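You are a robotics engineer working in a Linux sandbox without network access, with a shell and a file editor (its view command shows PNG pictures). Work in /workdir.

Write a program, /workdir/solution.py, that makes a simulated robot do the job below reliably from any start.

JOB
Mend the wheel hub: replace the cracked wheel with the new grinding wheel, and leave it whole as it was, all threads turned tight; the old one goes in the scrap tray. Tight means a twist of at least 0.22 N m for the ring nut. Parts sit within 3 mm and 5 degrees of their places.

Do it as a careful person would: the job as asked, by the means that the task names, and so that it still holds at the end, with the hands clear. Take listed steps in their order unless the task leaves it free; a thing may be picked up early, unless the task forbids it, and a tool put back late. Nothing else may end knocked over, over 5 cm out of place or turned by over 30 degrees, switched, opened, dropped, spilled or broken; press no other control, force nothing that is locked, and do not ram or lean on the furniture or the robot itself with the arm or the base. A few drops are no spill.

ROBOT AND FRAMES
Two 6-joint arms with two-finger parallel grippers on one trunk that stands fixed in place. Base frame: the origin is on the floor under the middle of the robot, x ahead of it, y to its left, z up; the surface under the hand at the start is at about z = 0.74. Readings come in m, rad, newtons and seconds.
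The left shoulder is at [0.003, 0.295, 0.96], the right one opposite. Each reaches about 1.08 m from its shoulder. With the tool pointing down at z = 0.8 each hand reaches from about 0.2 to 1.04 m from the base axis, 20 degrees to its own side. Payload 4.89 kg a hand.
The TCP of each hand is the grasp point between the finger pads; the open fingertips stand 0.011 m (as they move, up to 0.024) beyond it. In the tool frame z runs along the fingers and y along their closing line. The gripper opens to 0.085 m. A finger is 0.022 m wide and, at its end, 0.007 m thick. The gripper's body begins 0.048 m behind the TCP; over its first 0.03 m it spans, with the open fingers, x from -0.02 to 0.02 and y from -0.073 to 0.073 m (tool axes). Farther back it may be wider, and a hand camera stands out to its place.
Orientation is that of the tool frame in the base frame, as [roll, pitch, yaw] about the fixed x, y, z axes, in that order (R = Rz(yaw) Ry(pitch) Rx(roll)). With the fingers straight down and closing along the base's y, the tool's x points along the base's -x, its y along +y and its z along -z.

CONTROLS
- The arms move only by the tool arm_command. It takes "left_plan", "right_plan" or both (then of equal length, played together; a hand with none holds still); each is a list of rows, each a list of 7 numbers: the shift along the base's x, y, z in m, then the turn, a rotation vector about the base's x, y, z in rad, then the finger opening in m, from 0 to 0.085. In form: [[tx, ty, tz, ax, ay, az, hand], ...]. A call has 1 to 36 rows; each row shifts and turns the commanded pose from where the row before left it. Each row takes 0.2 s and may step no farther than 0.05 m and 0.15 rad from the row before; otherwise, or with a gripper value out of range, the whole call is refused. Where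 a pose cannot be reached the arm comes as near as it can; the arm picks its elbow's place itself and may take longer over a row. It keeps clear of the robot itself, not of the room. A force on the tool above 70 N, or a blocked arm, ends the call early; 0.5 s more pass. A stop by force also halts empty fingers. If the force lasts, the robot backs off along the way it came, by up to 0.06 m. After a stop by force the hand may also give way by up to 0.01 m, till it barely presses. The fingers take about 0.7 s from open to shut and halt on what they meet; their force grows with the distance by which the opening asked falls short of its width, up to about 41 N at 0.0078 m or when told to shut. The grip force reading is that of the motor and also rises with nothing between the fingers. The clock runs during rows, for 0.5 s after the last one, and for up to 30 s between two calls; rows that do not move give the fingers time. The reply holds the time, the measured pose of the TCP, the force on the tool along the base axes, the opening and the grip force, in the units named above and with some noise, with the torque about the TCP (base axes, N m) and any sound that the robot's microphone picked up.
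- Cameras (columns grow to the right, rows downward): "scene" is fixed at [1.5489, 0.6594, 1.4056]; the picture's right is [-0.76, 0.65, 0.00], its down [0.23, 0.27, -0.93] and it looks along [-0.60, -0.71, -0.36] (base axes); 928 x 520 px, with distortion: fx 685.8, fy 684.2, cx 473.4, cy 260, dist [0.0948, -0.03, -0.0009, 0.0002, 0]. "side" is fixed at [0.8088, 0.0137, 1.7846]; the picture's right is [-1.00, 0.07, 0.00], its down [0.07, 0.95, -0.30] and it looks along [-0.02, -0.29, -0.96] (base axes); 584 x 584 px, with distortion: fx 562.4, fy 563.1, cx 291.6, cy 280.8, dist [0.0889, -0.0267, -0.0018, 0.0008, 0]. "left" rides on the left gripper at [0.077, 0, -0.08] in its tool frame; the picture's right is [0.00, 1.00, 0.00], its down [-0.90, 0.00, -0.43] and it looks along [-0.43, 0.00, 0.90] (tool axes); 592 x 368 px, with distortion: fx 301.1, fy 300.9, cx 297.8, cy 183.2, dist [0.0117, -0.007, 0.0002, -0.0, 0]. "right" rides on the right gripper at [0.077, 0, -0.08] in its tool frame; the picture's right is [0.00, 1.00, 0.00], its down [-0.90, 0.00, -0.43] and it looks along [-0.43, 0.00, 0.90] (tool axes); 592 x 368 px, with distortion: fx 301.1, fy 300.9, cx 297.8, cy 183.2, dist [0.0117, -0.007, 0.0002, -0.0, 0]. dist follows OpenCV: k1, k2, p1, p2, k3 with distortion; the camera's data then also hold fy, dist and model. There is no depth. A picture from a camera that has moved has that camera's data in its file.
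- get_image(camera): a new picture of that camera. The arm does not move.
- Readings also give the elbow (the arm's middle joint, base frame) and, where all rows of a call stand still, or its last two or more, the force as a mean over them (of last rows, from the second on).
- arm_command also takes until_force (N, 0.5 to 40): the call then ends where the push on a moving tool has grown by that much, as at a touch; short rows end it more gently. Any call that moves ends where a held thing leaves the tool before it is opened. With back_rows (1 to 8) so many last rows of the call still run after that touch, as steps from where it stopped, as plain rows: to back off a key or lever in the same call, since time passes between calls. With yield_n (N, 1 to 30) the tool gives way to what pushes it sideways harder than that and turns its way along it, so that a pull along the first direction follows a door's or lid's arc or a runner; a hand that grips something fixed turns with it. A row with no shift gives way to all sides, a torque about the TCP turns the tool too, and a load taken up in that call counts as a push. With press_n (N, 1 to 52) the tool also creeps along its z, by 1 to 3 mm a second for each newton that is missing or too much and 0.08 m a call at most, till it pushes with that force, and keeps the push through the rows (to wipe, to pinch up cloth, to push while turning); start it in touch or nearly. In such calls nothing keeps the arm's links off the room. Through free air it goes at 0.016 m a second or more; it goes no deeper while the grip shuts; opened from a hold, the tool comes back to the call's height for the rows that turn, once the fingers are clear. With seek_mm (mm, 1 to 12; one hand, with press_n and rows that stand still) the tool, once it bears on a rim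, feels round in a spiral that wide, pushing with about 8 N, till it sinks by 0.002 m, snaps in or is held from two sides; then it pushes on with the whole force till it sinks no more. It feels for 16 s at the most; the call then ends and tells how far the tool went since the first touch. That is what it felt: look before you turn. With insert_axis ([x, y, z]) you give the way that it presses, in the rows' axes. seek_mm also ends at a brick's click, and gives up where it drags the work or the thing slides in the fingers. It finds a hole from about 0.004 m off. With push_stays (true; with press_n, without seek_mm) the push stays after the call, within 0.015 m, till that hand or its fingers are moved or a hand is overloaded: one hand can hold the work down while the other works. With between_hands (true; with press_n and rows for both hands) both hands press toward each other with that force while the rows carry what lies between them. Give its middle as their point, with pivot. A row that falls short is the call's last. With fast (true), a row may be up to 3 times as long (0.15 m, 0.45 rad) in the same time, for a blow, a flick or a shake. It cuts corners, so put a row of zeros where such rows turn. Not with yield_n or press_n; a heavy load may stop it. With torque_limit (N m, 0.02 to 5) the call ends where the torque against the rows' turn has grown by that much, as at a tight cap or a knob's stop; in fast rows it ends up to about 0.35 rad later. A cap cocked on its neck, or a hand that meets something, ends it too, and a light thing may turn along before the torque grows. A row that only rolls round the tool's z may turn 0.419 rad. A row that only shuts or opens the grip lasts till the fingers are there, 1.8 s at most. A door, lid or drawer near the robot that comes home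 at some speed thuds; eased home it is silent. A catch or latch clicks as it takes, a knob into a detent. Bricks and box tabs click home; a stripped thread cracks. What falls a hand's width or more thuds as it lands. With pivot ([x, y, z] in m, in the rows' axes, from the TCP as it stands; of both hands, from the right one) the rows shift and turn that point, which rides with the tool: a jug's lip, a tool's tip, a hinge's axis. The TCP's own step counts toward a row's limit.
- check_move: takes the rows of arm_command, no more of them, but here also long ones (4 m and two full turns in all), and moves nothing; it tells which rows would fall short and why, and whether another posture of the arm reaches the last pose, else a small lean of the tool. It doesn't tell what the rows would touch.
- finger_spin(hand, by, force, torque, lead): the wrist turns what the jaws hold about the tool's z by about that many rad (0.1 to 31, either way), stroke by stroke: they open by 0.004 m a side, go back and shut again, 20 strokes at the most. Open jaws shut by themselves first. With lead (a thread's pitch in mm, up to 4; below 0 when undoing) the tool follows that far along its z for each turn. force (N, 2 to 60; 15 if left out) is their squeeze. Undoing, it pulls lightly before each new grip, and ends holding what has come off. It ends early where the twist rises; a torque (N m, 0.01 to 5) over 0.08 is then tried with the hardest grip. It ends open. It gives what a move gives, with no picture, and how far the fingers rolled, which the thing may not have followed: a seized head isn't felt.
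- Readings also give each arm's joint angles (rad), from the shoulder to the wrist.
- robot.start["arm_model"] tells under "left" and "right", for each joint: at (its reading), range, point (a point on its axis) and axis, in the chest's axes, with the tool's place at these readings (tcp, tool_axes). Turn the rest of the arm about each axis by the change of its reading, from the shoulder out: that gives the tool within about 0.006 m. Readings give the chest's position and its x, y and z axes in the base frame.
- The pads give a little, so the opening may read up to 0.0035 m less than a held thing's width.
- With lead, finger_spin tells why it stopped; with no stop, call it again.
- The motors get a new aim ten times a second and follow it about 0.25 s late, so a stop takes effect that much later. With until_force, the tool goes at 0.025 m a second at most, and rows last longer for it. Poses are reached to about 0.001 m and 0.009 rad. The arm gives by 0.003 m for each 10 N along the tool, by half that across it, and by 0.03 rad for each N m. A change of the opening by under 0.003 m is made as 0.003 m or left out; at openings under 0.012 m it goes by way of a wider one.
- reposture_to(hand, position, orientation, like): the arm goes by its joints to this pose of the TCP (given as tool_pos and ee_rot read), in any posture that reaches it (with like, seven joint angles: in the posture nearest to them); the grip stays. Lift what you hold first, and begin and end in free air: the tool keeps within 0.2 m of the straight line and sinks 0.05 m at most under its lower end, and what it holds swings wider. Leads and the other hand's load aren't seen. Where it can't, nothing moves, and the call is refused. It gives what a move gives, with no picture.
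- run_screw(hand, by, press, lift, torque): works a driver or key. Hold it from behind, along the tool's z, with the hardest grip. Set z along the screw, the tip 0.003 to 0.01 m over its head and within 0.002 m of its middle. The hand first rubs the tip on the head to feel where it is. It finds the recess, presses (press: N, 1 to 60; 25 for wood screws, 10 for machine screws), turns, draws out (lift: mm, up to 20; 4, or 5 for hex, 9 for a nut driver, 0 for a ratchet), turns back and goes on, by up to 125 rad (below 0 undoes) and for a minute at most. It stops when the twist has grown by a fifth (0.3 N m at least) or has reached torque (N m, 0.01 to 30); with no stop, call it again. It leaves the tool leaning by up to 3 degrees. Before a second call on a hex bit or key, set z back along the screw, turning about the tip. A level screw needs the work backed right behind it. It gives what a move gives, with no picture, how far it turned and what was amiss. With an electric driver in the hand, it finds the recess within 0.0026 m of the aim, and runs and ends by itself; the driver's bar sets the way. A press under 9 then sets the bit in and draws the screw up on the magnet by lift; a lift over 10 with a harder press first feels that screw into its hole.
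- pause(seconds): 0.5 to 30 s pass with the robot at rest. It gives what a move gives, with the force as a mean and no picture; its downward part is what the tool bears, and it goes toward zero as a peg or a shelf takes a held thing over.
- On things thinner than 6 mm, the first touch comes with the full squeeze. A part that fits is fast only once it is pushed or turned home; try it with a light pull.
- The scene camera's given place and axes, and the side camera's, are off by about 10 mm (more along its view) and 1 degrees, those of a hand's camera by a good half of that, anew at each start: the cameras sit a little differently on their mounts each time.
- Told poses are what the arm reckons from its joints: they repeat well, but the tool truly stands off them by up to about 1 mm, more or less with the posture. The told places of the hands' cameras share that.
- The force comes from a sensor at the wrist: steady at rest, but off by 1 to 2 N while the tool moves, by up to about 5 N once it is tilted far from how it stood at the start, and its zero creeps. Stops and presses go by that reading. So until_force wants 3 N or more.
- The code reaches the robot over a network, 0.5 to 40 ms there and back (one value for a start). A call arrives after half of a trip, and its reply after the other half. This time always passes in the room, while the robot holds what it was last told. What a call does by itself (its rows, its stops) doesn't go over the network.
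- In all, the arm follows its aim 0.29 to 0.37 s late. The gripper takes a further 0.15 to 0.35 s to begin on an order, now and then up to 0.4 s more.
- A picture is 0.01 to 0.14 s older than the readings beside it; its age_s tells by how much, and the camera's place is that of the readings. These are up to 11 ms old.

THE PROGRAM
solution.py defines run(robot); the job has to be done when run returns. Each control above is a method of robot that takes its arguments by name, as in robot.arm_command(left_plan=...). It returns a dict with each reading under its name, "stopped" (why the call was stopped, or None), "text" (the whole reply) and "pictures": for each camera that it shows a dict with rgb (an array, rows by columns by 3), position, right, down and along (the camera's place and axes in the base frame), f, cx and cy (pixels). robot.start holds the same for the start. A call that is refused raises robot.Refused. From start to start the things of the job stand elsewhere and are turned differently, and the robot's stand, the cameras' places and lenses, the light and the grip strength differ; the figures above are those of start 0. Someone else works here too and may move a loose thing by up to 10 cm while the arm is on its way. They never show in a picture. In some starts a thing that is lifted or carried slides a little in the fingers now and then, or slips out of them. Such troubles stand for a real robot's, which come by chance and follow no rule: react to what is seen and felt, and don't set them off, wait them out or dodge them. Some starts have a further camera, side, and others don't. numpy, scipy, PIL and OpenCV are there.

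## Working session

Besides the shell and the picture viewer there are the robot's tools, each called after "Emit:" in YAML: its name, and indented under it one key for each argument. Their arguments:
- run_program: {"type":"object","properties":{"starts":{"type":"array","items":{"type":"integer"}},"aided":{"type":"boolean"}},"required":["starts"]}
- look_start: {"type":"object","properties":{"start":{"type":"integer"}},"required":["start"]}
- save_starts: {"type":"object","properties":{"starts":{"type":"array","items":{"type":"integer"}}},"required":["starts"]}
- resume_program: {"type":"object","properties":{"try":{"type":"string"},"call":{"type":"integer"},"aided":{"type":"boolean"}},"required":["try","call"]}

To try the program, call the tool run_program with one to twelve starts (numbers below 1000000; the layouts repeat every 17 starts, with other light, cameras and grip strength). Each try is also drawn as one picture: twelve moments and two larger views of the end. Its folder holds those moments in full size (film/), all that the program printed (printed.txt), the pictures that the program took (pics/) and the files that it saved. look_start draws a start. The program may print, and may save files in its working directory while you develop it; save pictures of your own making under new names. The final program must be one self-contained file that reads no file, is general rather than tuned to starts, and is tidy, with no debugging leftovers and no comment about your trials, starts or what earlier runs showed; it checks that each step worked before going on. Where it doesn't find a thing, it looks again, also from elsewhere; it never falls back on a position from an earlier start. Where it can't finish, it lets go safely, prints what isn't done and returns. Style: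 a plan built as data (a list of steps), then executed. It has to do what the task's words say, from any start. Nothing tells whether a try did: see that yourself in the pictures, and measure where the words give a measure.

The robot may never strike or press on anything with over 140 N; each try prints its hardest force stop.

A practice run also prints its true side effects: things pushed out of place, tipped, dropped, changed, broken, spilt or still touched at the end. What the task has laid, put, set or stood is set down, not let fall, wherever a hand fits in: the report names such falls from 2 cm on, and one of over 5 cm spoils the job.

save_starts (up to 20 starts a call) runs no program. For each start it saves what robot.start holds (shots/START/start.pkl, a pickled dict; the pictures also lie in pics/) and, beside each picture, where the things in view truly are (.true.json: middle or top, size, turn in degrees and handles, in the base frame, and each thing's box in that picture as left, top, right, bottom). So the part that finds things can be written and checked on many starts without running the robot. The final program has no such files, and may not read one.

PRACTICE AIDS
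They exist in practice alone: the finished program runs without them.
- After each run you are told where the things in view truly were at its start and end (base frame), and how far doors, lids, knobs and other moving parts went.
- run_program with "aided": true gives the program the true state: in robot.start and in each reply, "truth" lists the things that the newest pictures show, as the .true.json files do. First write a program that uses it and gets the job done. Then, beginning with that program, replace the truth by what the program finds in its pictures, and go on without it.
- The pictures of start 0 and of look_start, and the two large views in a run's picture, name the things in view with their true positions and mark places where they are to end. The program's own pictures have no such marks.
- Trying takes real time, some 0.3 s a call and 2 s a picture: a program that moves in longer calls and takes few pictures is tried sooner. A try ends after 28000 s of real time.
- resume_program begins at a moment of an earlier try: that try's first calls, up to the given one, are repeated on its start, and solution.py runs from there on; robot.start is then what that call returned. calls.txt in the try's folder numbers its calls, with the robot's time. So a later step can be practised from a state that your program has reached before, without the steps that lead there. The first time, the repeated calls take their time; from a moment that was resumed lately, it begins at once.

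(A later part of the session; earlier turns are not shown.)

```bash
cd /workdir && cat src/e_job.py
```

```text
# ---------------------------------------------------------------- the job

OVER_SPINDLE = SPINDLE_TOP + .018    # underside of a part that passes over the spindle
OVER_TRAY = TRAY_RIM + .024          # and of one that passes over the tray
STROKE = 2.8                         # rad that the wrist rolls to either side
ROOM = .012                          # between the arm and things, where it can be had
WALL = .0634                         # across a wheel, from a finger in its bore to its rim
PINCH = .046                         # from the fingertips to the middle of a pinched wheel


def between(poses, count):
    """These poses, with each straight way from one to the next cut in that many pieces."""
    way = poses[:1]
    for (place, tool), (next_place, next_tool) in zip(poses, poses[1:]):
        spin = Rotation.from_matrix(next_tool @ tool.T).as_rotvec()
        way += [(place + share * (next_place - place), turn(share * spin) @ tool)
                for share in np.arange(1, count + 1) / count]
    return way


def grip_height(part):
    """From a part's underside up to the TCP that holds it."""
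    return part.tips + fingertip(part.width)


class Job:
    def __init__(self, robot):
        self.robot = robot
        self.hands = [Hand(robot, side) for side in ("left", "right")]
        self.hand = self.hands[0]
        self.hub = self.spare = self.tray = None    # feet of both wheels, middle of the tray
        self.tray_yaw = 0.0
        self.row = 0.0       # heading from the tray over the hub to the new wheel
        self.front = 1       # +1 where the robot stands to the left of that row
        self.spots = {}      # each small part's place on the bench
        self.lying = {}      # where each loose part was last
        self.views = []
        self.level = False   # whether the arm is in its posture for level fingers
        self.held = None     # foot and axis, in the tool's axes, of a wheel held by its wall
        self.hub_yaw = 0.0   # heading of the level fingers at the hub
        self.thread_top = self.nut_height = NUT.seat    # heights of the nut's underside

    @property
    def down(self):
        return downward(self.row)

    def on_row(self, origin, along, across, z):
        return at(origin + along * heading(self.row)
                  + across * self.front * heading(self.row + np.pi / 2), z)

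    # ------------------------------------------------------------ finding

    def find_hub(self):
        pictures = self.robot.start["pictures"]
        self.views = [View(picture) for name, picture in pictures.items()
                      if name not in ("left", "right")]
        self.views += [hand.view(pictures[hand.side]) for hand in self.hands]
        for hand in self.hands:
            hand.open(.085)
        if self.try_hubs(self.views):
            return
        for swing in (0, .7, -.7):
            for hand in self.hands:
                self.clear_for(hand)
                hand.go(at([.5, .5 * hand.arm.base[1]], 1.25), downward(swing))
                self.views.append(hand.look())
                if self.try_hubs(self.views[-1:]):
                    return
        raise Trouble("the hub is nowhere to be seen")

    def clear_for(self, hand):
        """Work with this hand, the other one waiting before its own shoulder."""
        self.hand = hand
        for other in self.hands:
            rest = at(other.arm.base + [.29, 0, 0], 1.25)
            if other is not hand and np.linalg.norm(other.place - rest) > .02:
                other.travel((at(other.place, max(other.place[2], 1.15)), None), (rest, downward(0)))

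    def try_hubs(self, views):
        """Look closely at each likely place in these views."""
        likely = sorted((hit for view in views for hit in search(view, HUB, [.7, 0, WHEEL_SEAT], .6, 2)),
                        key=lambda hit: -hit[0])
        for score, foot in likely[:3]:
            hand = min(self.hands, key=lambda hand: apart(hand.arm.base, foot))
            over = at(foot - [.05, 0, 0], 1.06)
            if score < .35 or hand.arm.joints(over, downward(0)) is None:
                continue
            self.clear_for(hand)
            hand.go(over, downward(0))
            view = hand.look()
            hits = search(view, HUB, foot, .08, 1)
            if hits and hits[0][0] > .35:
                self.hub = hits[0][1]
                self.views.append(view)
                return True
        return False

    def calibrate(self):
        """Fit the hub's axis and the camera's mount to pictures from all round the hub."""
        hand, first = self.hand, self.views.pop()
        for rise in 0, .015, .03:
            views = [first]
            for z, wrist in (.98, -2.1), (.92, 0), (.98, 2.1):
                hand.go(at(self.hub, z + rise))
                hand.play(hand.roll_rows(wrist) + hand.rows())
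                views.append(hand.look())
            hand.play(hand.roll_rows(0))
            self.hub, mount = rough_mount(views, HUB, self.hub)
            self.hub, _, hand.mount, share = fit(views, HUB, self.hub, (.02, .02, 0), mount=mount,
                                                 reaches=(12, 8, 5, 3, 2, 2))
            if share > .8:
                self.views += views
                return
        raise Trouble("the pictures of the hub don't agree")

    def sight(self, finder):
        """The best (score, ...) that finder gets from the pictures so far, or else from new ones."""
        best = max((finder(view) for view in self.views), key=lambda hit: hit[0])
        for wrist in (0, 1.4, 2.8, -1.4, -2.8, 0):
            if best[0] > .55 and abs(self.hand.wrist) < 1.5:
                return best
            self.hand.go(at(self.hub - [.1, 0, 0], 1.15))
            self.hand.play(self.hand.roll_rows(wrist) + self.hand.rows())
            best = max(best, finder(self.hand.look()), key=lambda hit: hit[0])
        if best[0] > .55:
            return best
        raise Trouble("the new wheel or the tray is nowhere to be seen")

    def survey(self):
        """Find the new wheel, the tray and room for the small parts."""
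        hand = self.hand
        self.spare = self.sight(lambda view: (search(view, WHEEL, at(self.hub, STAND_TOP), .45, 1)
                                              or [(0, None)])[0])[1]
        _, self.tray, self.tray_yaw = self.sight(lambda view: find_tray(view, self.hub, .45))
        self.row = np.arctan2(*(self.spare - self.tray)[1::-1])
        self.front = -np.sign(self.hub @ heading(self.row + np.pi / 2))
        across = downward(self.row - self.front * np.pi / 2)
        hand.go(self.on_row(self.hub, 0, .06, 1.02), across)
        views = self.views[-4:] + [hand.look()]
        self.hub, _, hand.mount, _ = fit(views, HUB, self.hub, (.02, .02, 0), mount=hand.mount)
        self.spare = self.spot_wheel(views[-1], self.spare, .13, STAND_TOP, self.spare)
        for back, z in ((.17, 1.04), (.10, 1.12)):
            hand.go(self.on_row(self.tray, -back, .10, z), across)
            view = hand.look()
            self.update_tray(view, .5)
            if self.choose_spots(view):
                return
        raise Trouble("there is no room on the bench for the parts")

    def spot_wheel(self, view, near, reach, z, otherwise=None):
        for score, foot in search(view, WHEEL, at(near, z), reach, 1):
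            if score > .55:
                return fit([view], WHEEL, foot, (.005, .005, 0))[0]
        return otherwise

    def update_tray(self, view, least):
        share, middle, yaw = find_tray(view, self.tray, .12)
        if share > least:
            self.tray, self.tray_yaw = middle, yaw
        return share > least

    def gap_to_tray(self, points):
        return gap_to_box(points, self.tray, self.tray_yaw, TRAY_HALF, TRAY_RIM)

    def choose_spots(self, view):
        """Four places on the bare bench, on the tray's far side from the hub."""
        points = bare_bench(view, self.on_row(self.tray, -.17, 0, BENCH), .048)
        offsets = (points - self.hub) @ turn(self.row * UP) * [1, self.front, 1]
        keep = (self.gap_to_tray(points) > .06) & (offsets[:, 1] > -.10) & (offsets[:, 0] < -.2)
        points, offsets = points[keep], offsets[keep]
        points = points[np.argsort(-offsets[:, 0] - .25 * np.minimum(offsets[:, 1], .05))]
        spots = []
        for point in points:
            if len(spots) < 4 and all(apart(point, spot) > .088 for spot in spots):
                if self.hand.arm.joints(point, self.down) is not None:
                    spots.append(point)
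        self.spots = dict(zip((CAP, NUT, WASHER, FLANGE), spots))
        return len(spots) == 4

    def look_down(self, point, height, swing=0.0):
        """A picture from that high over a point, higher or aslant as the arm needs; or None."""
        z = max(point[2] + height, self.safe_height(point))
        for rise, lean in [(rise, 0) for rise in (0, .03, .06, .09, .12)] + [(0, .25), (0, .5)]:
            tool = self.outward(point, lean) @ downward(self.row + swing)
            place = point + tool[:, 2] * (z + rise - point[2]) / tool[2, 2]
            if (self.hand.arm.joints(place, tool) is not None
                    and self.hand.reaches(*self.hop_way(place, tool))):
                self.hop(place, tool)
                return self.hand.look()
        return None

    def outward(self, point, lean):
        """The turn that points downward fingers at that place away from the shoulder."""
        away = at(point - self.hand.arm.base, 0)
        return turn(lean * np.cross(away, UP) / np.linalg.norm(away))

    def locate(self, part):
        """Where a loose part lies now; the hand ends above it."""
        hand, near = self.hand, self.lying[part]
        hand.open(.085)
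        looks = [(near, .12, .02, 0), (near, .26, .2, 0), (near, .26, .2, 1.57), (near, .26, .2, -1.57),
                 (self.tray, .35, .35, 0), (self.tray, .35, .35, 1.57), (self.tray, .35, .35, -1.57)]
        for middle, height, reach, swing in looks:
            view = self.look_down(middle, height, swing)
            if view is None:
                continue
            levels = {round(z, 3) for z in (near[2], BENCH, TRAY_FLOOR + WHEEL.height, FLANGE.seat)}
            hits = [hit for z in (levels if reach > .1 else [near[2]])
                    for hit in search(view, part.shape, at(middle, z), reach, 2)]
            for score, foot in sorted(hits, key=lambda hit: -hit[0])[:2]:
                if score < .5:
                    break
                if reach < .1:
                    foot, _, _, share = fit([view], part.shape, foot, (.005, .005, 0))
                    if share > .65 and apart(foot, near) < .004:
                        return foot
                foot = self.confirm(part, foot)
                if foot is not None:
                    return foot
        raise Trouble(f"the {part.name} is nowhere to be seen")

    def confirm(self, part, foot):
        """A part's foot from two close pictures, or None if it isn't there."""
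        views = []
        for swing in (1.3, 0):
            views.append(self.look_down(foot, .12, swing))
            hits = views[-1] and search(views[-1], part.shape, foot, .03, 1)
            if not hits or hits[0][0] < .45:
                return None
            foot = hits[0][1]
        columns = [at(foot + (views[1].place - foot) * (z - foot[2]) / (views[1].place - foot)[2], z)
                   for z in np.arange(BENCH, SPINDLE_TOP, .002)]
        columns = np.array(columns)
        foot = columns[sum(edge_match(view, part.shape, columns) for view in views).argmax()]
        foot, _, _, share = fit(views, part.shape, foot, (.005, .005, .005))
        return at(foot, max(foot[2], BENCH)) if share > .6 else None

    # ------------------------------------------------------------ small parts

    def safe_height(self, place):
        """The lowest that the empty hand may hover there."""
        return SPINDLE_TOP + .04 if apart(place, self.hub) < .16 else BENCH + .09

    def hop_way(self, place, tool):
        """The poses that take the empty hand up, over and down to a pose."""
        here = self.hand.place
        if apart(place, here) < .01:
            return [(place, tool)]
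        z = max(self.safe_height(place), self.safe_height(here))
        return [(at(here, max(z, here[2])), None), (at(place, max(z, place[2])), tool), (place, tool)]

    def hop(self, place, tool):
        self.hand.travel(*self.hop_way(place, tool))

    def take_from_hub(self, part, pull):
        hand = self.hand
        hand.open(part.width + .018)
        if not (self.reach_down(at(self.hub, part.seat + grip_height(part)), self.down)
                and hand.grasp(part.width)):
            raise Trouble(f"the {part.name} isn't between the fingers")
        self.lift_off(part, pull)

    def reach_down(self, place, tool):
        """Bring the open hand down round a part; tells whether the way was free."""
        hand = self.hand
        self.hop(at(place, max(place[2] + .03, self.safe_height(place) - .03)), tool)
        hand.settle(at(place, hand.place[2]), tool)
        if hand.feel(place, tool, 8, .005):
            return False
        hand.settle(place, tool)
        return True

    def lift_off(self, part, pull):
        hand, z = self.hand, OVER_SPINDLE + grip_height(part)
        for _ in range(3):
            if not hand.feel_to(z, pull, .005):
                return
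            hand.play(hand.rows(count=2), yield_n=2)
        raise Trouble(f"the {part.name} doesn't come off")

    def carry(self, part, place, z):
        """Carry a part, low over what is in the way, till its underside is at z over place."""
        hand, lift = self.hand, grip_height(part)
        start, length = at(hand.place, 0), apart(hand.place, place)
        line = start + np.linspace(0, 1, int(length / .024) + 2)[:, None] * (at(place, 0) - start)
        over_wheel = FLANGE.seat + .024
        heights = np.interp([apart(point, self.hub) for point in line], [.06, .09, .125, .17],
                            [OVER_SPINDLE, over_wheel, over_wheel, OVER_TRAY])
        way = [at(point, height + lift) for point, height in zip(line, heights)]
        hand.travel((way[0], None), *[(point, self.down) for point in way + [at(place, z + lift)]])

    def with_part(self, part, take, deliver):
        """Take a part and deliver it; if it slips out on the way, pick it up again."""
        for _ in range(4):
            try:
                take()
                return deliver()
            except Lost:
                print(f"The {part.name} slipped out of the fingers; looking for it.")
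                self.lying[part] = at(self.hand.place, BENCH)
                take = lambda: self.pick_up(part)
        raise Trouble(f"the {part.name} keeps slipping out")

    def set_aside(self, part):
        self.carry(part, self.spots[part], BENCH + .02)
        self.set_down(part)

    def set_down(self, part):
        """Lower a part that hangs over its spot till it bears on the bench."""
< truncated lines 310-602 >
....travel(*way)
                if hand.reposture(ends, level):
                    self.level = level
                    return
        raise Trouble("the arm can't change its posture")

    def check_tray(self):
        self.hop(self.on_row(self.tray, -.05, 0, 1.05), self.down)
        if not self.update_tray(self.hand.look(), .4):
            _, self.tray, self.tray_yaw = self.sight(lambda view: find_tray(view, self.hub, .45))

    def plan_hub_way(self, barred):
        self.hub_yaw, = self.best_way([(yaw,) for yaw in self.yaws(1.5, barred)],
                                      lambda yaw: (self.hub_way(yaw), .03), "reach the hub's wheel")
        return self.hub_way(self.hub_yaw)

    def scrap_old_wheel(self):
        self.check_tray()
        for _ in range(3):
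            with suppress(Lost):
                self.take_old_wheel()
                return self.lay_in_tray()
            if not self.retrieve_wheel(old=True):
                return
        raise Trouble("the old wheel keeps slipping out")

    def fit_new_wheel(self):
        for _ in range(3):
            with suppress(Lost):
                self.fetch_new_wheel()
                return self.mount_new_wheel()
            if self.retrieve_wheel(old=False):
                return
        raise Trouble("the new wheel keeps slipping out")

    def slide_in(self, way):
        """Feel along a way round a wheel's rim; tells whether it was free, and else backs out."""
        hand = self.hand
        hand.settle(*way[0])
        for count, pose in enumerate(way[1:]):
            if hand.feel(*pose, 8, .005):
                for back in way[count::-1]:
                    hand.feel(*back, 12, .005)
                return False
        return True

    def take_old_wheel(self):
        hand, barred = self.hand, []
        self.plan_hub_way(barred)
        hand.open(.03)
        self.change_posture(True)
        for _ in range(3):
            way = self.plan_hub_way(barred)
            hand.go(*way[0])
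            if self.slide_in(way[1:6]):
                break
            barred.append(self.hub_yaw)
        else:
            raise Trouble("the fingers don't get round the old wheel")
        hand.settle(*way[5])
        if not hand.grasp(WHEEL.height):
            raise Trouble("the old wheel isn't between the fingers")
        self.lift_wheel(OVER_SPINDLE - WHEEL_SEAT)
        hand.go(*way[6])

    def lay_in_tray(self):
        hand = self.hand
        for _ in range(3):
            yaw, = self.best_way([(yaw,) for yaw in self.yaws(5)], lambda yaw: (
                [pose[:2] for pose in self.tray_way(yaw)], .03), "reach the tray")
            hand.go(*self.tray_way(yaw)[0][:2])
            before = self.tray
            self.update_tray(hand.look(), .25)
            if apart(before, self.tray) < .008:
                break
        way = self.tray_way(yaw)
        hand.go(way[1][0] + .018 * UP, way[1][1])
        hand.feel_to(way[1][0][2] - .008, 3, .002)
        hand.load = 0.0
        for place, tool, hand.opening in way[2:]:
            hand.play(hand.way([(place, tool)], .008, .05) + hand.rows())
        hand.go(hand.place + .06 * UP)
        if self.spot_wheel(hand.look(), self.tray, .06, TRAY_FLOOR) is None:
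            raise Lost("the old wheel isn't seen in the tray")

    def lift_wheel(self, by):
        hand = self.hand
        z = hand.place[2] + by
        for _ in range(3):
            if not hand.feel_to(z, 15, .005):
                return
            hand.play(hand.rows(count=2), yield_n=2)
        raise Trouble("the wheel is stuck")

    def face_new_wheel(self, barred):
        """Bring the level hand before the new wheel and measure it; gives the yaw and pitch."""
        hand = self.hand
        for _ in range(3):
            choice = self.best_way([(yaw, pitch) for pitch in (8, 10, 12) for yaw in self.yaws(2, barred)],
                                   lambda *choice: (self.spare_way(*choice), .035), "reach the new wheel")
            before, views = self.spare, []
            for stage in (0, 1):
                hand.go(*self.spare_way(*choice)[stage])
                views.append(hand.look())
                self.spare = self.spot_wheel(views[-1], self.spare, .13, STAND_TOP, self.spare)
                if apart(before, self.spare) > .008:
                    break
            else:
                self.spare, _, _, share = fit(views, WHEEL, self.spare, (.005, .005, 0))
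                if share > .55:
                    return choice
        raise Lost("the new wheel isn't seen on its stand")

    def fetch_new_wheel(self):
        hand, barred = self.hand, []
        hand.open(.035)
        self.change_posture(True)
        for _ in range(3):
            yaw, pitch = self.face_new_wheel(barred)
            way = self.spare_way(yaw, pitch)
            if self.slide_in(way[1:5]):
                break
            barred.append(yaw)
        else:
            raise Trouble("the fingers don't get round the new wheel")
        hand.open(.022)
        hand.opening = 0.0
        hand.play(hand.rows(.007 * UP, count=4) + hand.rows(count=3))
        if not hand.grasp(WHEEL.height):
            raise Trouble("the new wheel isn't between the fingers")
        self.lift_wheel(.022)
        hand.go(*way[6])

    def wheel_in_hand(self):
        """How far the wheel has slid out of the pinch, as the hand camera sees it."""
        hand = self.hand
        held = hand.place + (fingertip(WHEEL.height) + PINCH) * hand.tool[:, 2]
        return edge_on(hand.look(), WHEEL.radius, held, hand.tool[:, 2]) * hand.tool[:, 2]

    def mount_new_wheel(self):
        hand, way = self.hand, self.hub_way(self.hub_yaw)
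        place, tool = way[5]
        hand.go(*way[6])
        for _ in range(3):
            over = place + (OVER_SPINDLE - WHEEL_SEAT) * UP
            hand.settle(over - self.wheel_in_hand(), tool)
            if self.lower_onto_spindle(place[2], .012):
                break
            self.lift_wheel(over[2] - hand.place[2])
        else:
            raise Trouble("the new wheel doesn't go onto the spindle")
        self.leave_wheel(way)
        self.change_posture(False)
        self.seat_wheel()

    def leave_wheel(self, way):
        """Draw the fingers off the wheel on the hub, which may be on its seat or still above it."""
        hand = self.hand
        proud = np.clip(hand.place[2] - way[5][0][2], 0, .008)
        hand.open(.03 + proud)
        for rise in proud / 2, 0, proud + .003:
            if not any(hand.feel(place + rise * UP, tool, 8, .005) for place, tool in way[4:1:-1]):
                if hand.feel(*way[1], 8, .005):
                    break
                return hand.go(*way[0])
        raise Trouble("the fingers don't get clear of the wheel")

    def seat_wheel(self):
        if not self.push_home(FLANGE.seat, .05, 12):
            raise Trouble("the wheel doesn't sit at its height")

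    # ------------------------------------------------------------ a lost wheel

    def retrieve_wheel(self, old):
        """Find a lost wheel; tells whether it is on the hub.

        From anywhere else the old one is brought to the tray, the new one back to its stand.
        """
        print(f"The {'old' if old else 'new'} wheel isn't where it should be; looking for it.")
        hand, near = self.hand, at(self.hand.place, BENCH)
        if self.level:
            near = at(near + .07 * hand.tool[:, 2], BENCH)
            hand.feel_to(max(hand.place[2], .93), 8, .005)
            self.change_posture(False)
        if old:
            self.check_tray()
        for _ in range(5):
            hand.open(.08)
            views, foot, lean = self.locate_wheel(near, old)
            if apart(foot, self.hub) < .025:
                self.seat_wheel()
                return True
            if old and self.in_tray(foot) or not old and self.on_stand(foot, lean):
                return False
            with suppress(Lost):
                if self.take_by_wall(views, foot, lean):
                    self.put_wheel(self.tray if old else self.spare)
            near = at(hand.place, BENCH)
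        raise Trouble("the wheel can't be put right")

    def in_tray(self, foot):
        return foot[2] < TRAY_FLOOR + .005 and gap_to_box(foot[None], self.tray, self.tray_yaw,
                                                          TRAY_HALF, 1.0)[0] < -.06

    def on_stand(self, foot, lean):
        return np.linalg.norm(foot - self.spare) < .006 and np.linalg.norm(lean) < .06

    def locate_wheel(self, near, old):
        """Two views of the old or the new wheel, with its foot and lean."""
        for point in near, self.hub, self.tray, self.spare:
            views = [self.look_down(at(point, BENCH), .28, swing) for swing in (1.4, -1.4)]
            views = [view for view in views if view]
            fits = [fit(views, WHEEL, foot, (.02, .02, .02), lean, reaches=(12, 8, 5, 3, 2))
                    for view in views for foot, lean in label_poses(view)]
            for foot, lean, _, share in sorted(fits, key=lambda found: -found[3]):
                other = self.on_stand(foot, lean) if old else self.in_tray(foot)
                if share > .55 and not other:
                    return views, foot, lean
        raise Trouble("the wheel is nowhere to be seen")

    @staticmethod
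    def wall_pose(foot, lean, yaw, side, skew):
        """One finger in a wheel's bore, that on the tool's given side at its rim."""
        tilt = leaning(lean)
        tool = tilt @ downward(yaw) @ turn([0, skew, 0])
        depth = (.010 - .008 * abs(np.sin(skew))) / np.cos(skew)
        bore = foot + WHEEL.height * tilt[:, 2]
        return bore + tool @ [0, side * (WHEEL.radius - WALL / 2), depth - fingertip(WALL)], tool

    def wall_grip(self, foot, lean):
        """The yaw, side and skew that take a wheel by its wall with the most room."""
        def worth(yaw, side, skew):
            place, tool = self.wall_pose(foot, lean, yaw, side, skew)
            finger = place + np.array([[x, side * .048, z] for x in (-.011, .011)
                                       for z in (.01, -.02, -.05)]) @ tool.T
            way = [(place + shift, tool) for shift in (-.07 * tool[:, 2], 0, .015 * UP)]
            gap = min(self.clearance(way, .08, False), self.gap_to_things(finger).min())
            return gap - .01 * abs(skew) - .001 * abs(yaw - self.row)

        grips = [(self.row + swing, side, skew) for swing in np.linspace(-2.4, 2.4, 17)
                 for side in (-1, 1) for skew in np.linspace(-.75, .75, 11)]
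        for value, grip in sorted(((worth(*grip), grip) for grip in grips), reverse=True)[:30]:
            place, tool = self.wall_pose(foot, lean, *grip)
            way = self.hop_way(place - .07 * tool[:, 2], tool) + [(place, tool)]
            if value > -.04 and self.hand.reaches(*way):
                return grip
        raise Trouble("the hand can't get at the wheel")

    def take_by_wall(self, views, foot, lean):
        """Pick up a wheel that lies or leans; tells whether it is held."""
        hand = self.hand
        hand.go(at(foot + (hand.arm.base - foot) * .2, 1.0), self.down)
        grip = self.wall_grip(foot, lean)
        place, tool = self.wall_pose(foot, lean, *grip)
        back = -.07 * tool[:, 2]
        self.hop(place + back, tool)
        foot, lean, _, share = fit(views + [hand.look()], WHEEL, foot, (.005, .005, .005), lean)
        if share < .55:
            return False
        place, tool = self.wall_pose(foot, lean, *grip)
        hand.settle(place + .4 * back, tool)
        if hand.feel(place, tool, 6, .004) or not hand.grasp(WALL):
            hand.open(.08)
            hand.go(place + back, tool)
            return False
        self.held = tool.T @ (foot - hand.place), tool.T @ leaning(lean)[:, 2]
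        from_hub = at(foot - self.hub, 0) * max(.125 / apart(foot, self.hub) - 1, 0)
        for shift in .012 * UP, back + from_hub:
            hand.feel(place + shift, None, 20, .005)
        return True

    def put_wheel(self, foot):
        """Lay a wheel that is held by its wall down there, as level as the arm's reach allows."""
        hand = self.hand
        line = np.linspace(hand.place + hand.tool @ self.held[0], foot, 20)
        high = (SPINDLE_TOP if any(apart(point, self.hub) < .11 for point in line) else foot[2]) + .05
        hand.go(at(hand.place, max(hand.place[2], high + .03)))
        offset, normal = self.held
        seen, lean, _, share = fit([hand.look()], WHEEL, hand.place + hand.tool @ offset,
                                   (.01, .01, .01), lean_of(hand.tool @ normal),
                                   reaches=(24, 16, 12, 8, 5, 3, 2))
        if share > .55:
            offset, normal = hand.tool.T @ (seen - hand.place), hand.tool.T @ leaning(lean)[:, 2]
        level = leaning(-lean_of(hand.tool @ normal)) @ hand.tool
        for tilt in np.arange(0, .5, .05):
            for roll in sorted(np.linspace(-2.8, 2.8, 29), key=abs):
                tool = self.outward(foot, tilt) @ turn(roll * UP) @ level
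                place = foot + STAND_RADIUS * np.sin(tilt) * UP - tool @ offset
                way = [(place + (high - foot[2]) * UP, tool), (place + .025 * UP, tool),
                       (place - .005 * UP, tool)]
                if self.clearance(way[:2], WALL, False) > .006 and hand.reaches(*way):
                    hand.travel(*way[:2])
                    hand.settle(*way[1])
                    hand.feel(*way[2], 4, .002)
                    hand.open(.08)
                    return hand.go(hand.place - .06 * tool[:, 2])
        raise Trouble("there is no way to lay the wheel down")

    # ------------------------------------------------------------ the end

    def inspect(self):
        hand = self.hand
        hand.go(hand.place + .04 * UP)
        hand.open(.085)
        hand.go(self.on_row(self.hub, -.1, .06, 1.05), downward(self.row - self.front * np.pi / 2))
        view = hand.look()
        if not any(score > .5 for score, _ in search(view, HUB, self.hub, .004, 1)):
            raise Trouble("the hub doesn't look whole")
        self.update_tray(view, .2)
        if self.spot_wheel(view, self.tray, .04, TRAY_FLOOR) is None:
            raise Trouble("the old wheel isn't seen in the tray")

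    def let_go(self):
        """Set down whatever is held, where it is, and lift the hand clear."""
        hand = self.hand
        failures = Trouble, self.robot.Refused
        with suppress(*failures):
            while hand.load and hand.place[2] > BENCH and not hand.feel_to(hand.place[2] - .02):
                pass
        with suppress(*failures):
            hand.open(min(hand.load + .014, .085) if hand.load else max(hand.width, .014))
        with suppress(*failures):
            hand.feel(hand.place - .04 * hand.tool[:, 2], None, 6, .005)
        with suppress(*failures):
            hand.feel_to(max(hand.place[2], 1.0), 6, .005)
```

```bash
cd /workdir && sed -n 305,605p src/e_job.py
```

```text
        self.carry(part, self.spots[part], BENCH + .02)
        self.set_down(part)

    def set_down(self, part):
        """Lower a part that hangs over its spot till it bears on the bench."""
        if not self.hand.feel_to(BENCH - .006 + grip_height(part), 3, .002):
            raise Trouble(f"the bench isn't under the {part.name}")
        self.lying[part] = self.spots[part]
        self.hand.open(part.width + .018)

    def remove(self, part, pull=10):
        self.with_part(part, lambda: self.take_from_hub(part, pull), lambda: self.set_aside(part))

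    def pick_up(self, part):
        hand = self.hand
        for _ in range(6):
            foot = self.lying[part] = self.locate(part)
            hand.open(part.width + .018)
            if hand.arm.joints(foot + .01 * UP, self.down) is None:
                self.draw_out(part, foot)
            elif (self.reach_down(foot + grip_height(part) * UP, self.roomiest(part, foot))
                  and hand.grasp(part.width)):
                del self.lying[part]
                if apart(foot, self.hub) < .03:
                    self.lift_off(part, 30)
                return
        raise Trouble(f"the {part.name} can't be picked up")

    def draw_out(self, part, foot):
        """Bring a part back to its spot from too near the shoulder, with a leaning hand."""
        hand, spot = self.hand, self.spots[part]
        yaw = np.arctan2(*(foot - hand.arm.base)[1::-1])
        for lean in np.arange(.05, .36, .03):
            tool = self.outward(foot, -lean) @ downward(yaw)
            grip = (part.tips + .011 * lean) * UP - fingertip(part.width) * tool[:, 2]
            if hand.arm.joints(foot + grip - .01 * UP, tool) is not None:
                break
        else:
            raise Trouble(f"the {part.name} lies out of reach")
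        if self.reach_down(foot + grip, tool) and hand.grasp(part.width):
            hand.travel((foot + grip + .03 * UP, None), (spot + grip + .03 * UP, None))
            self.set_down(part)

    def roomiest(self, part, foot):
        """The turn of the hand that keeps its fingers clear of what lies round a part."""
        def room(swing):
            tool = downward(self.row + swing)
            tips = np.array([at(foot, BENCH) + tool @ [x, y * (part.width / 2 + .014), 0]
                             for x in (-.011, .011) for y in (-1, 1)])
            gaps = [abs(gap_to_box(tips, self.tray, self.tray_yaw, TRAY_HALF, 1))]
            gaps += [gap_to_post(tips, place, other.shape.radius, 1)
                     for other, place in self.lying.items() if other is not part]
            return min(np.min(gaps), .012) - .001 * abs(swing)
        return downward(self.row + max(np.linspace(-1.5, 1.5, 13), key=room))

    def lower_onto_spindle(self, z, slack):
        """Lower what the hand holds till the TCP is at z, feeling for the spindle where it stops."""
        hand = self.hand
        for spiral in (4, 6, 9, 12):
            for force in 4, 8:
                hand.feel_to(z - .006, force)
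                if hand.place[2] < z + slack:
                    return True
            hand.press(8, seek_mm=spiral)
            if hand.place[2] < z + slack:
                return True
        return False

    def in_hand(self, part):
        """How far a part has slid in the fingers, as the hand camera sees it."""
        hand = self.hand
        view, held = hand.look(), hand.place - grip_height(part) * UP
        feet = np.array([held + x * hand.tool[:, 0] - z * UP
                         for x in np.arange(-.008, .0081, .0005) for z in np.arange(-.002, .014, .0005)])
        scores = edge_match(view, part.shape, feet) - 5 * np.linalg.norm((feet - held)[:, :2], axis=1)
        foot, _, _, share = fit([view], part.shape, feet[scores.argmax()], (.002, .002, .002),
                                reaches=(3, 2))
        slide = (foot - held) * (share > .5)
        return at(slide * (apart(foot, held) > .0025), min(slide[2], 0))

    def bring_to_spindle(self, part, z):
        """Carry a part over the spindle and lower it till its underside is at z."""
        hand, lift = self.hand, grip_height(part)
        self.carry(part, self.hub, OVER_SPINDLE)
        for _ in range(3):
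            slide = self.in_hand(part)
            hand.settle(at(self.hub - slide, OVER_SPINDLE + lift), self.down)
            if self.lower_onto_spindle(z + lift - slide[2], .008):
                hand.load = 0.0
                return
            self.lift_off(part, 15)
        raise Trouble(f"the {part.name} doesn't go onto the spindle")

    def push_home(self, top, opening, force):
        """Feel a part's top with the fingertips and push it down if it stands proud."""
        hand, z = self.hand, top + fingertip(opening)
        for swing in (0, 1.57, -.8):
            self.hop(at(self.hub, SPINDLE_TOP + .035), downward(self.row + swing))
            hand.open(opening)
            if not hand.feel_to(z - .004, 4, .004):
                return False
            if hand.place[2] > z + .0015:
                hand.press(force)
            if hand.place[2] < z + .002:
                return True
        return False

    def refit(self, part):
        self.with_part(part, lambda: self.pick_up(part), lambda: self.bring_to_spindle(part, part.seat))
        self.hand.open(part.width + .018)
        if not self.push_home(part.seat + part.shape.height, .031, 12):
            raise Trouble(f"the {part.name} doesn't sit at its height")

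    def refit_cap(self):
        self.with_part(CAP, lambda: self.pick_up(CAP),
                       lambda: self.bring_to_spindle(CAP, CAP.seat + .003))
        self.hand.press(24)
        self.hand.open(CAP.width + .018)
        if not self.push_home(CAP.seat + CAP.shape.height, .012, 28):
            raise Trouble("the cap doesn't go home")

    # ------------------------------------------------------------ the nut

    def regrip_nut(self, z, wrist, opening=0.0):
        """Let the nut go, roll the wrist and take the nut again, its underside being at z."""
        hand = self.hand
        hand.opening, hand.load = NUT.width + .015, 0.0
        hand.play(hand.rows() + hand.roll_rows(wrist))
        y = hand.tool[:, 1]
        hand.settle(at(self.hub, z + grip_height(NUT)), downward(np.arctan2(-y[0], y[1])))
        hand.open(opening)
        if abs(hand.width - NUT.width) > .004:
            raise Trouble("the nut isn't between the fingers")

    def nut_is_caught(self):
        return self.hand.feel_to(self.hand.place[2] + .006, 6, .002)

    def unscrew(self):
        hand, z = self.hand, NUT.seat
        hand.open(NUT.width + .015)
        if not self.reach_down(at(self.hub, z + grip_height(NUT)), self.down):
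            raise Trouble("the fingers don't get round the nut")
        for _ in range(12):
            self.regrip_nut(z, STROKE)
            rise = PITCH * STROKE / np.pi
            hand.play(hand.roll_rows(-STROKE, rise))
            z += rise
            if not self.nut_is_caught():
                hand.load, self.thread_top = NUT.width, z
                self.lift_off(NUT, 8)
                hand.play(hand.roll_rows(0))
                return
        raise Trouble("the nut doesn't come off")

    def remove_nut(self):
        self.with_part(NUT, self.unscrew, lambda: self.set_aside(NUT))

    def start_nut(self):
        """Set the nut on the thread and turn it till it has caught."""
        hand = self.hand
        self.with_part(NUT, lambda: self.pick_up(NUT),
                       lambda: self.bring_to_spindle(NUT, self.thread_top))
        hand.play(hand.roll_rows(STROKE), press_n=4, torque_limit=.3)
        z = self.thread_top - PITCH / 2
        for _ in range(4):
            self.regrip_nut(z, -STROKE)
            hand.play(hand.roll_rows(STROKE), press_n=4, torque_limit=.3)
            if self.nut_is_caught():
                self.nut_height = z - PITCH * STROKE / np.pi
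                return
            hand.feel_to(z - .004 + grip_height(NUT), 3, .002)
        raise Trouble("the nut doesn't catch on the thread")

    def tighten_nut(self):
        hand, z = self.hand, self.nut_height
        for _ in range(12):
            self.regrip_nut(z, -STROKE, NUT.width - .004)
            sink = PITCH * STROKE / np.pi
            stopped = hand.play(hand.roll_rows(STROKE, -sink, .16), torque_limit=.2)
            z = max(z - sink, NUT.seat)
            if stopped and self.snug(z):
                hand.opening = NUT.width + .015
                hand.play(hand.rows() + hand.roll_rows(0))
                if self.push_home(NUT.seat + NUT.shape.height, .031, 4):
                    return
                raise Trouble("the nut is tight above its seat")
        raise Trouble("the nut doesn't get tight")

    def snug(self, z):
        """Turn the nut in small steps, reading the twist; tells whether it got tight."""
        hand = self.hand
        self.regrip_nut(z, -1)
        for _ in range(25):
            hand.play(hand.rows(spin=-.04 * UP, count=2) + hand.rows(count=2))
            twist = hand.reading("torque")[2]
            if twist > TWIST:
                print(f"The nut holds a twist of {twist:.2f} N m.")
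                return True
        return False

    # ------------------------------------------------------------ the wheels

    def pinch_pose(self, foot, yaw, pitch, tips, rise=0.0, aside=0.0):
        """The hand with its fingertips that far from the middle of a wheel."""
        tool = sideways(yaw, np.radians(pitch), self.front)
        middle = foot + UP * (WHEEL.height / 2 + rise)
        return middle - tips * heading(yaw) + tool @ [aside, 0, -fingertip(WHEEL.height)], tool

    def gap_to_things(self, points):
        """From points to the tray, the hub, the stand and what may lean at the back of the bench."""
        before = (points - self.hub) @ heading(self.row + np.pi / 2) * self.front
        return np.min([self.gap_to_tray(points),
                       gap_to_post(points, self.hub, .012, SPINDLE_TOP),
                       gap_to_post(points, self.hub, FLANGE.shape.radius, WHEEL_SEAT),
                       gap_to_box(points, self.hub, self.row, .06, BENCH + .012),
                       gap_to_post(points, self.spare, STAND_RADIUS, STAND_TOP),
                       .82 * (before + .11) + .57 * (points[:, 2] - BENCH)], axis=0)

    def clearance(self, poses, opening, level=True):
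        """The least gap between the arm and the things on the bench over these poses."""
        least = ROOM
        for place, tool in poses:
            joints = self.hand.arm.joints(place, tool, level)
            if joints is None:
                return -1.0
            balls = self.hand.arm.balls(joints, opening)
            points, radii = balls[:, :3], balls[:, 3]
            least = min(least, (self.gap_to_things(points) - radii).min(),
                        2 * (points[:, 2] - BENCH - radii).min(),
                        (joints[3] - .17) * .15, (2.72 - opening - abs(joints[5])) * .1)
        return least

    def best_way(self, choices, poses_of, what):
        """The first choice that keeps the arm clear of things and of its limits, else the best."""
        def works(choice):
            return not self.level or self.hand.reaches(*poses_of(*choice)[0])

        tight = []
        for choice in choices:
            poses, opening = poses_of(*choice)
            gap = self.clearance(between(poses, 2), opening)
            if gap >= ROOM and works(choice):
                return choice
            if -.008 < gap < ROOM:
                tight.append((gap, choice))
        for _, choice in sorted(tight, reverse=True):
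            if works(choice):
                return choice
        raise Trouble(f"there is no way for the hand to {what}")

    def yaws(self, step, barred=()):
        """Headings from the robot's side of the row, those nearest to a slant first."""
        slants = sorted(np.arange(-10, 80, step), key=lambda slant: abs(slant - 35))
        yaws = [self.row - self.front * np.radians(slant) for slant in slants]
        return [yaw for yaw in yaws if all(abs(yaw - other) > .02 for other in barred)]

    def hub_way(self, yaw):
        return [self.pinch_pose(self.hub, yaw, *stage) for stage in (
            (15, .087, .12), (15, .087, .02), (15, .087), (15, .062), (9, .049), (0, PINCH),
            (0, PINCH, .10))]

    def spare_way(self, yaw, pitch):
        slope = np.radians(pitch)
        rise = .0175 / np.cos(slope) - (WHEEL.radius - PINCH) * np.tan(slope) - .0105
        way = [self.pinch_pose(self.spare, yaw, pitch, *stage) for stage in (
            (.16, .15), (.078, .09, .034), (.078, rise + .005, .034), (.062, rise + .002, .017),
            (PINCH, rise), (PINCH, .03))]
        return way + [self.pinch_pose(self.spare - .06 * heading(self.row), yaw, pitch, PINCH, .11)]

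    def tray_way(self, yaw):
        """Poses and openings that set the wheel's far edge down and let its near edge follow."""
        way = []
        for pitch, opening, edge, back in ((24, .014, .16, 0), (24, .014, .061, 0), (24, .032, .061, 0),
                                           (36, .05, .051, 0), (48, .066, .042, 0), (60, .07, .033, 0),
                                           (60, .07, .033, .016), (60, .07, .12, .016)):
            tool = sideways(yaw, np.radians(pitch), self.front)
            span = np.sqrt((2 * WHEEL.radius) ** 2 - min(edge, .061) ** 2)
            rim = self.tray + (WHEEL.radius - .005 - span - back) * heading(yaw) + edge * UP
            way.append((rim + (WHEEL.radius - PINCH - fingertip(opening)) * tool[:, 2]
                        + opening / 2 * tool[:, 1] * np.sign(tool[2, 1]), tool, opening))
        return way

    def change_posture(self, level):
        """Go into the posture for level fingers, or into that for fingers down."""
        hand = self.hand
        if level == self.level:
            return
        downs = [(self.on_row(self.hub, -back, 0, 1.05), self.down) for back in (.3, .2, .38)]
        levels = [(self.on_row(self.hub, -.1, 0, 1.05),
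                   sideways(self.row - self.front * slant, .2, self.front))
                  for slant in (0, .2, .4, .6, .8, 1.0)]
        levels = [pose for pose in levels
                  if self.clearance(between([pose, self.hub_way(self.hub_yaw)[0]], 7), .03) > 0]
        starts, ends = (downs, levels) if level else (levels, downs)
        for start in starts:
            way = (at(hand.place, max(hand.place[2], .95)), None), start
            if hand.arm.joints(*start, self.level) is not None and hand.reaches(*way):
                hand.travel(*way)
                if hand.reposture(ends, level):
                    self.level = level
                    return
```

```bash
cd /workdir && cat src/d_hand.py src/f_run.py dev/tail.py dev/sum.py dev/x_drop.py
```

```text
# ---------------------------------------------------------------- moving

class Hand:
    """One hand: its readings, its moves and its camera."""

    def __init__(self, robot, side):
        self.robot, self.side, self.reply = robot, side, robot.start
        self.arm = Arm(robot.start, side)
        self.opening = min(self.width, .085)
        self.load = 0.0      # width of what it carries
        self.mount = np.zeros(6)
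        picture = robot.start["pictures"][side]
        self.camera_place = self.tool.T @ (np.array(picture["position"]) - self.place)
        self.camera_axes = camera_axes(picture) @ self.tool

    def reading(self, name):
        return np.array(self.reply[f"{self.side}_{name}"], float)

    @property
    def place(self):
        return self.reading("tool_pos")

    @property
    def tool(self):
        return Rotation.from_euler("xyz", self.reading("ee_rot")).as_matrix()

    @property
    def width(self):
        return float(self.reading("width"))

    @property
    def wrist(self):
        """The wrist's roll about the tool's z."""
        return self.reading("joint angles")[6] * np.sign(self.arm.axes[6] @ self.arm.tool[:, 2])

    def rows(self, shift=(0, 0, 0), spin=(0, 0, 0), count=1):
        return [[float(x) / count for x in (*shift, *spin)] + [float(self.opening)]] * count

    def play(self, rows, **options):
        """Run rows; tells whether they were stopped."""
        for first in range(0, len(rows), 36):
            self.reply = self.robot.arm_command(**{f"{self.side}_plan": rows[first:first + 36]},
                                                **options)
            stopped = bool(self.reply["stopped"])
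            if stopped and self.load and not options:
                self.reply = self.robot.pause(seconds=.8)
            self.check_load()
            if stopped:
                return True
        return False

    def check_load(self):
        if self.width < .65 * self.load:
            self.load = 0.0
            raise Lost("it slipped out of the fingers")

    def way(self, poses, step, swing):
        place, tool, rows = self.place, self.tool, []
        for next_place, next_tool in poses:
            next_tool = tool if next_tool is None else next_tool
            shift, spin = next_place - place, Rotation.from_matrix(next_tool @ tool.T).as_rotvec()
            count = max(1, np.linalg.norm(shift) / step, np.linalg.norm(spin) / swing)
            rows += self.rows(shift, spin, int(np.ceil(count)))
            place, tool = next_place, next_tool
        return rows

    def reaches(self, *poses):
        """Whether the arm gets through these (place, tool) poses from where it stands."""
        reply = self.robot.check_move(**{f"{self.side}_plan": self.way(poses, 1.0, 3.2)})
        return "every row is in reach" in reply["text"]

    def checked_way(self, poses, step, swing):
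        rows = self.way(poses, step, swing)
        if len(rows) > 1 and not self.reaches(*poses):
            raise Trouble("a pose is out of reach")
        return rows

    def travel(self, *poses):
        """Go through these poses in free air."""
        step, swing = (.025, .07) if self.load else (.04, .13)
        for way in poses, poses[-1:]:
            if self.play(self.checked_way(way, step, swing) + self.rows()):
                raise Trouble("the hand was stopped on its way")
            if np.linalg.norm(self.place - poses[-1][0]) < .006:
                return
        raise Trouble("the hand doesn't get to its pose")

    def go(self, place, tool=None):
        self.travel((place, tool))

    def settle(self, place, tool):
        """Go to a pose and take up the play of the joints."""
        for _ in range(3):
            off = Rotation.from_matrix(tool @ self.tool.T).magnitude()
            if np.linalg.norm(place - self.place) < .0004 and off < .005:
                return
            self.go(place, tool)

    def feel(self, place, tool=None, force=4, step=.003):
        """Go slowly toward a pose; tells whether the hand met something."""
        return self.play(self.checked_way([(place, tool)], step, .03), until_force=force)

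    def feel_to(self, z, force=4, step=.003):
        return self.feel(at(self.place, z), None, force, step)

    def press(self, force, **options):
        self.play(self.rows(count=3), press_n=force, insert_axis=[0, 0, -1], **options)

    def roll_rows(self, angle, rise=0.0, step=.39):
        """Rows that roll the downward hand till its wrist stands at angle."""
        by = angle - self.wrist
        return self.rows(rise * UP, -by * UP, int(abs(by) / step) + 1)

    def open(self, opening):
        self.opening, self.load = opening, 0.0
        self.play(self.rows())

    def grasp(self, width):
        """Close on something of that width; tells whether it is held.

        Empty fingers stop short, since their tips reach farther down as they shut.
        """
        self.open(width - .008)
        if abs(self.width - width) < .004:
            self.opening, self.load = 0.0, width
        return bool(self.load)

    def reposture(self, choices, level):
        """Change the arm's posture, to the first of these poses that it can go to."""
        for place, tool in choices:
            joints = self.arm.joints(place, tool, level)
            if joints is None:
                continue
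            try:
                self.reply = self.robot.reposture_to(
                    hand=self.side, position=place.tolist(), like=joints.tolist(),
                    orientation=Rotation.from_matrix(tool).as_euler("xyz").tolist())
            except self.robot.Refused:
                continue
            if abs(self.reading("joint angles") - joints).max() < .3:
                return True
        return False

    def view(self, picture):
        """A picture of this hand's camera, placed by the hand's own readings."""
        tool = camera_axes(picture).T @ self.camera_axes
        half, tip = self.width / 2, fingertip(self.width)
        pad = [(x, y, z) for x in (-.013, .013) for y, z in (
            (half - .001, tip), (half + .010, tip), (half - .001, tip - .04), (half + .018, tip - .04))]
        link = [(x, y, z) for x in (-.02, .02) for y, z in (
            (half, tip - .038), (half + .032, tip - .042), (.01, -.055), (.075, -.06))]
        fingers = [self.place + np.array(corners) * [1, side, 1] @ tool.T
                   for corners in (pad, link) for side in (-1, 1)]
        return View({**picture, "position": self.place + tool @ self.camera_place},
                    self.mount, fingers)

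    def look(self):
        return self.view(self.robot.get_image(camera=self.side)["pictures"][self.side])


PLAN = [
    ("find the hub", Job.find_hub),
    ("measure the hub", Job.calibrate),
    ("find the new wheel, the tray and room on the bench", Job.survey),
    ("take the cap off", Job.remove, CAP, 35),
    ("unscrew the nut", Job.remove_nut),
    ("take the washer off", Job.remove, WASHER),
    ("take the flange off", Job.remove, FLANGE),
    ("lay the cracked wheel in the scrap tray", Job.scrap_old_wheel),
    ("put the new wheel on", Job.fit_new_wheel),
    ("put the flange on", Job.refit, FLANGE),
    ("put the washer on", Job.refit, WASHER),
    ("start the nut", Job.start_nut),
    ("tighten the nut", Job.tighten_nut),
    ("push the cap on", Job.refit_cap),
    ("check the hub and the tray", Job.inspect),
]


def run(robot):
    job = Job(robot)
    for number, (name, step, *arguments) in enumerate(PLAN):
        try:
            step(job, *arguments)
        except (Trouble, robot.Refused) as trouble:
            print(f"Couldn't {name}: {trouble}.")
            print("Not done: " + "; ".join(later[0] for later in PLAN[number:]) + ".")
            job.let_go()
            return
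    print("The new wheel is on, the hub is whole and tight, and the old wheel is in the tray.")


# ---- dev logging
import pickle, sys, traceback
np.set_printoptions(precision=4, suppress=True, linewidth=220)
_LOG=open('log.txt','w'); _n=[0]
def _log(*a): print(*a,file=_LOG,flush=True)
def _tr(r,pre='   T'):
    T=r.get('truth')
    if T:
        T=T['things'] if isinstance(T,dict) else T
        _log(pre,'; '.join(f"{t['name'][:9]} {t.get('centre')} t{t.get('tilt')}" for t in T if t['name'] not in('leaflet','hub tray')))
_play=Hand.play
def play(self,rows,**o):
    f=sys._getframe(1); names=[]
    while f and len(names)<3: names.append(f.f_code.co_name); f=f.f_back
    try: return _play(self,rows,**o)
    finally:
        L=self.reply; h=self.side
        extra=[l[:200] for l in L['text'].split('\n') if not l.startswith(('left_','right_','t:','chest')) and 'joints allow' not in l and 'the force on the tool changed' not in l]
        _log(f"{L['t']:.1f} {'<'.join(names):34s} p={self.place} F={L[h+'_contact_force']} Tz={L[h+'_torque'][2]} w={self.width} {'STOP' if L['stopped'] else ''}",o or '',extra or '')
Hand.play=play
def look(self):
    r=self.robot.get_image(camera=self.side); v=self.view(r['pictures'][self.side]); _n[0]+=1
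    _log('LOOK',_n[0],sys._getframe(1).f_code.co_name,sys._getframe(2).f_code.co_name); _tr(r)
    pickle.dump(dict(picture=r['pictures'][self.side],reply={k:x for k,x in self.reply.items() if k not in('pictures','arm_model')},side=self.side,mount=self.mount,truth=r.get('truth'),who=sys._getframe(1).f_code.co_name,cam=(self.camera_place,self.camera_axes),load=self.load),open(f'look{_n[0]:02d}.pkl','wb'))
    return v
Hand.look=look
def _wrap(name):
    f=globals()[name]
    def g(*a,**k):
        r=f(*a,**k); _log('  ',name,[np.round(x,4) if not isinstance(x,tuple) else (round(x[0],2),x[1]) for x in r]); return r
    globals()[name]=g
for _x in('fit','search','find_tray'): _wrap(_x)
_wih=Job.wheel_in_hand
def wheel_in_hand(self):
    r=_wih(self); _log('  WHEEL SLIDE',r); return r
Job.wheel_in_hand=wheel_in_hand
_reaches=Hand.reaches
def reaches(self,*p):
    r=_reaches(self,*p)
    if not r: _log('  NOREACH',sys._getframe(1).f_code.co_name,[q[0] for q in p])
    return r
Hand.reaches=reaches
_bw=Job.best_way
def best_way(self,c,f,what):
    r=_bw(self,c,f,what); _log('  WAY',what,np.degrees(r[0]-self.row).round(1),r[1:],round(self.clearance(between(f(*r)[0],2),f(*r)[1]),4)); return r
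Job.best_way=best_way
_lw=Job.locate_wheel
def locate_wheel(self,*a):
    r=_lw(self,*a); _log('  WHEEL AT',r[1]+leaning(r[2])[:,2]*.007,'tilt',np.degrees(np.linalg.norm(r[2])).round(1)); return r
Job.locate_wheel=locate_wheel
def _step(name,step):
    def g(job,*a):
        _log('==',name)
        try: step(job,*a)
        except Exception: _log(traceback.format_exc()); raise
        if name.startswith('find the new'): _log('  hub',job.hub,'spare',job.spare,'tray',job.tray,job.tray_yaw,'row',job.row,'spots',list(job.spots.values()),'mount',job.hand.mount)
    return g
PLAN=[(n,_step(n,s),*a) for n,s,*a in PLAN]
import sys,re,glob,numpy as np
for d in sorted(sum([glob.glob(f'/workdir/runs/{a}*') for a in sys.argv[1:]],[])):
    L=open(d+'/log.txt').read().split('\n'); out=[]
    step=''; last={}; prev=''
    for i,l in enumerate(L):
        if l.startswith('=='): step=l[3:28]
        m=re.match(r'([\d.]+) (\S+)\s+p=(\[.*?\]) F=(\[.*?\]) Tz=(\S+) w=(\S+) (STOP)?',l)
        if m:
            who=m[2]; F=eval(m[4]); extra=re.findall(r"\[['\"].*",l); extra=extra[0] if extra else ''; extra=re.sub(r"'stops so far[^']*',?","",extra)
            exp=any(k in who for k in('set_down','lower_onto','push_home','nut_is_caught','tighten_nut<g','feel<feel_to<lay_in','feel<put_wheel','feel_to<travel',' travel<travel<go x'))
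            if 'seek' in l: out.append(f"  {step} SEEK{re.findall(r'seek_mm.: (.+?)}',l)[0]} {m[1]} {re.findall(r'touch: (.*?])',l)}")
            elif m[7] and not exp or re.search('thud|crack|short|reach',extra) or max(map(abs,F))>14 and 'press' not in who: out.append(f'  {step} {l[:115]} {extra[:150]}')
            elif 'open<grasp' in who and min(abs(float(m[6])-w) for w in(.014,.032,.041,.044,.052,.0634))>.002: out.append(f'  {step} EMPTY {l[:115]}')
        if l.startswith('   T'):
            for n,c in re.findall(r'([a-z][a-z ]+?) (\[.*?\])',l[5:]): last[n.strip()]=np.array(eval(c))
            tl=dict((n.strip(),t) for n,t in re.findall(r'([a-z][a-z ]+?) \[.*?\] (t\w+)',l[5:]))
        if 'INJECT' in l: out.append('  '+l)
        if 'WHEEL AT' in l: out.append(f"{l} new {last.get('grinding')}{tl.get('grinding')} old {last.get('cracked w')}{tl.get('cracked w')}")
        if 'WHEEL SLIDE' in l: out.append(f"  {l.strip()} true {last.get('grinding')}")
        if l.startswith('LOOK') and 'confirm' in l and 'confirm' not in prev: out.append(f'  {step} refind')
        if l.startswith('LOOK'): prev=l
        if 'Trouble' in l and 'raise' not in l or 'Error' in l or 'NOREACH' in l: out.append('  '+l[:200])
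    print('##',d[14:]); print('\n'.join(out))

# ---- fault injection: drop each wheel once
import random
_rng=random.Random(); _done=set(); _travel=Hand.travel
def travel(self,*poses):
    who=[sys._getframe(k).f_code.co_name for k in (1,2)]
    key='old' if 'lay_in_tray' in who else 'new' if 'mount_new_wheel' in who or 'fetch_new_wheel' in who else None
    if key and key not in _done and self.load==WHEEL.height and ('fetch_new_wheel' not in who or _rng.random()<.35):
        _done.add(key); f=_rng.uniform(0,1)
        p,t=between([(self.place,self.tool),poses[-1]],20)[int(f*20)]
        _travel(self,(p,t)); self.play(self.way([(at(self.place,_rng.choice([.835,self.place[2]-.005])),None)],.005,.1),until_force=3)
        _log('INJECT',key,who,round(f,2),self.place)
        self.load=0; d=0
        for d in (.05,.035,.02,.01,0):
            q=self.arm.joints(self.place-d*self.tool[:,2],self.tool,True)
            if q is not None and abs(q[5])<2.64: break
        self.opening=.045; self.play(self.rows(-d*self.tool[:,2],count=3)+self.rows(count=5))
        self.play(self.rows(.02*self.tool[:,0],count=4),until_force=8)
        self.load=WHEEL.height; self.opening=0; self.play(self.rows(count=2))
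    return _travel(self,*poses)
Hand.travel=travel
PLAN=PLAN[:9]
```

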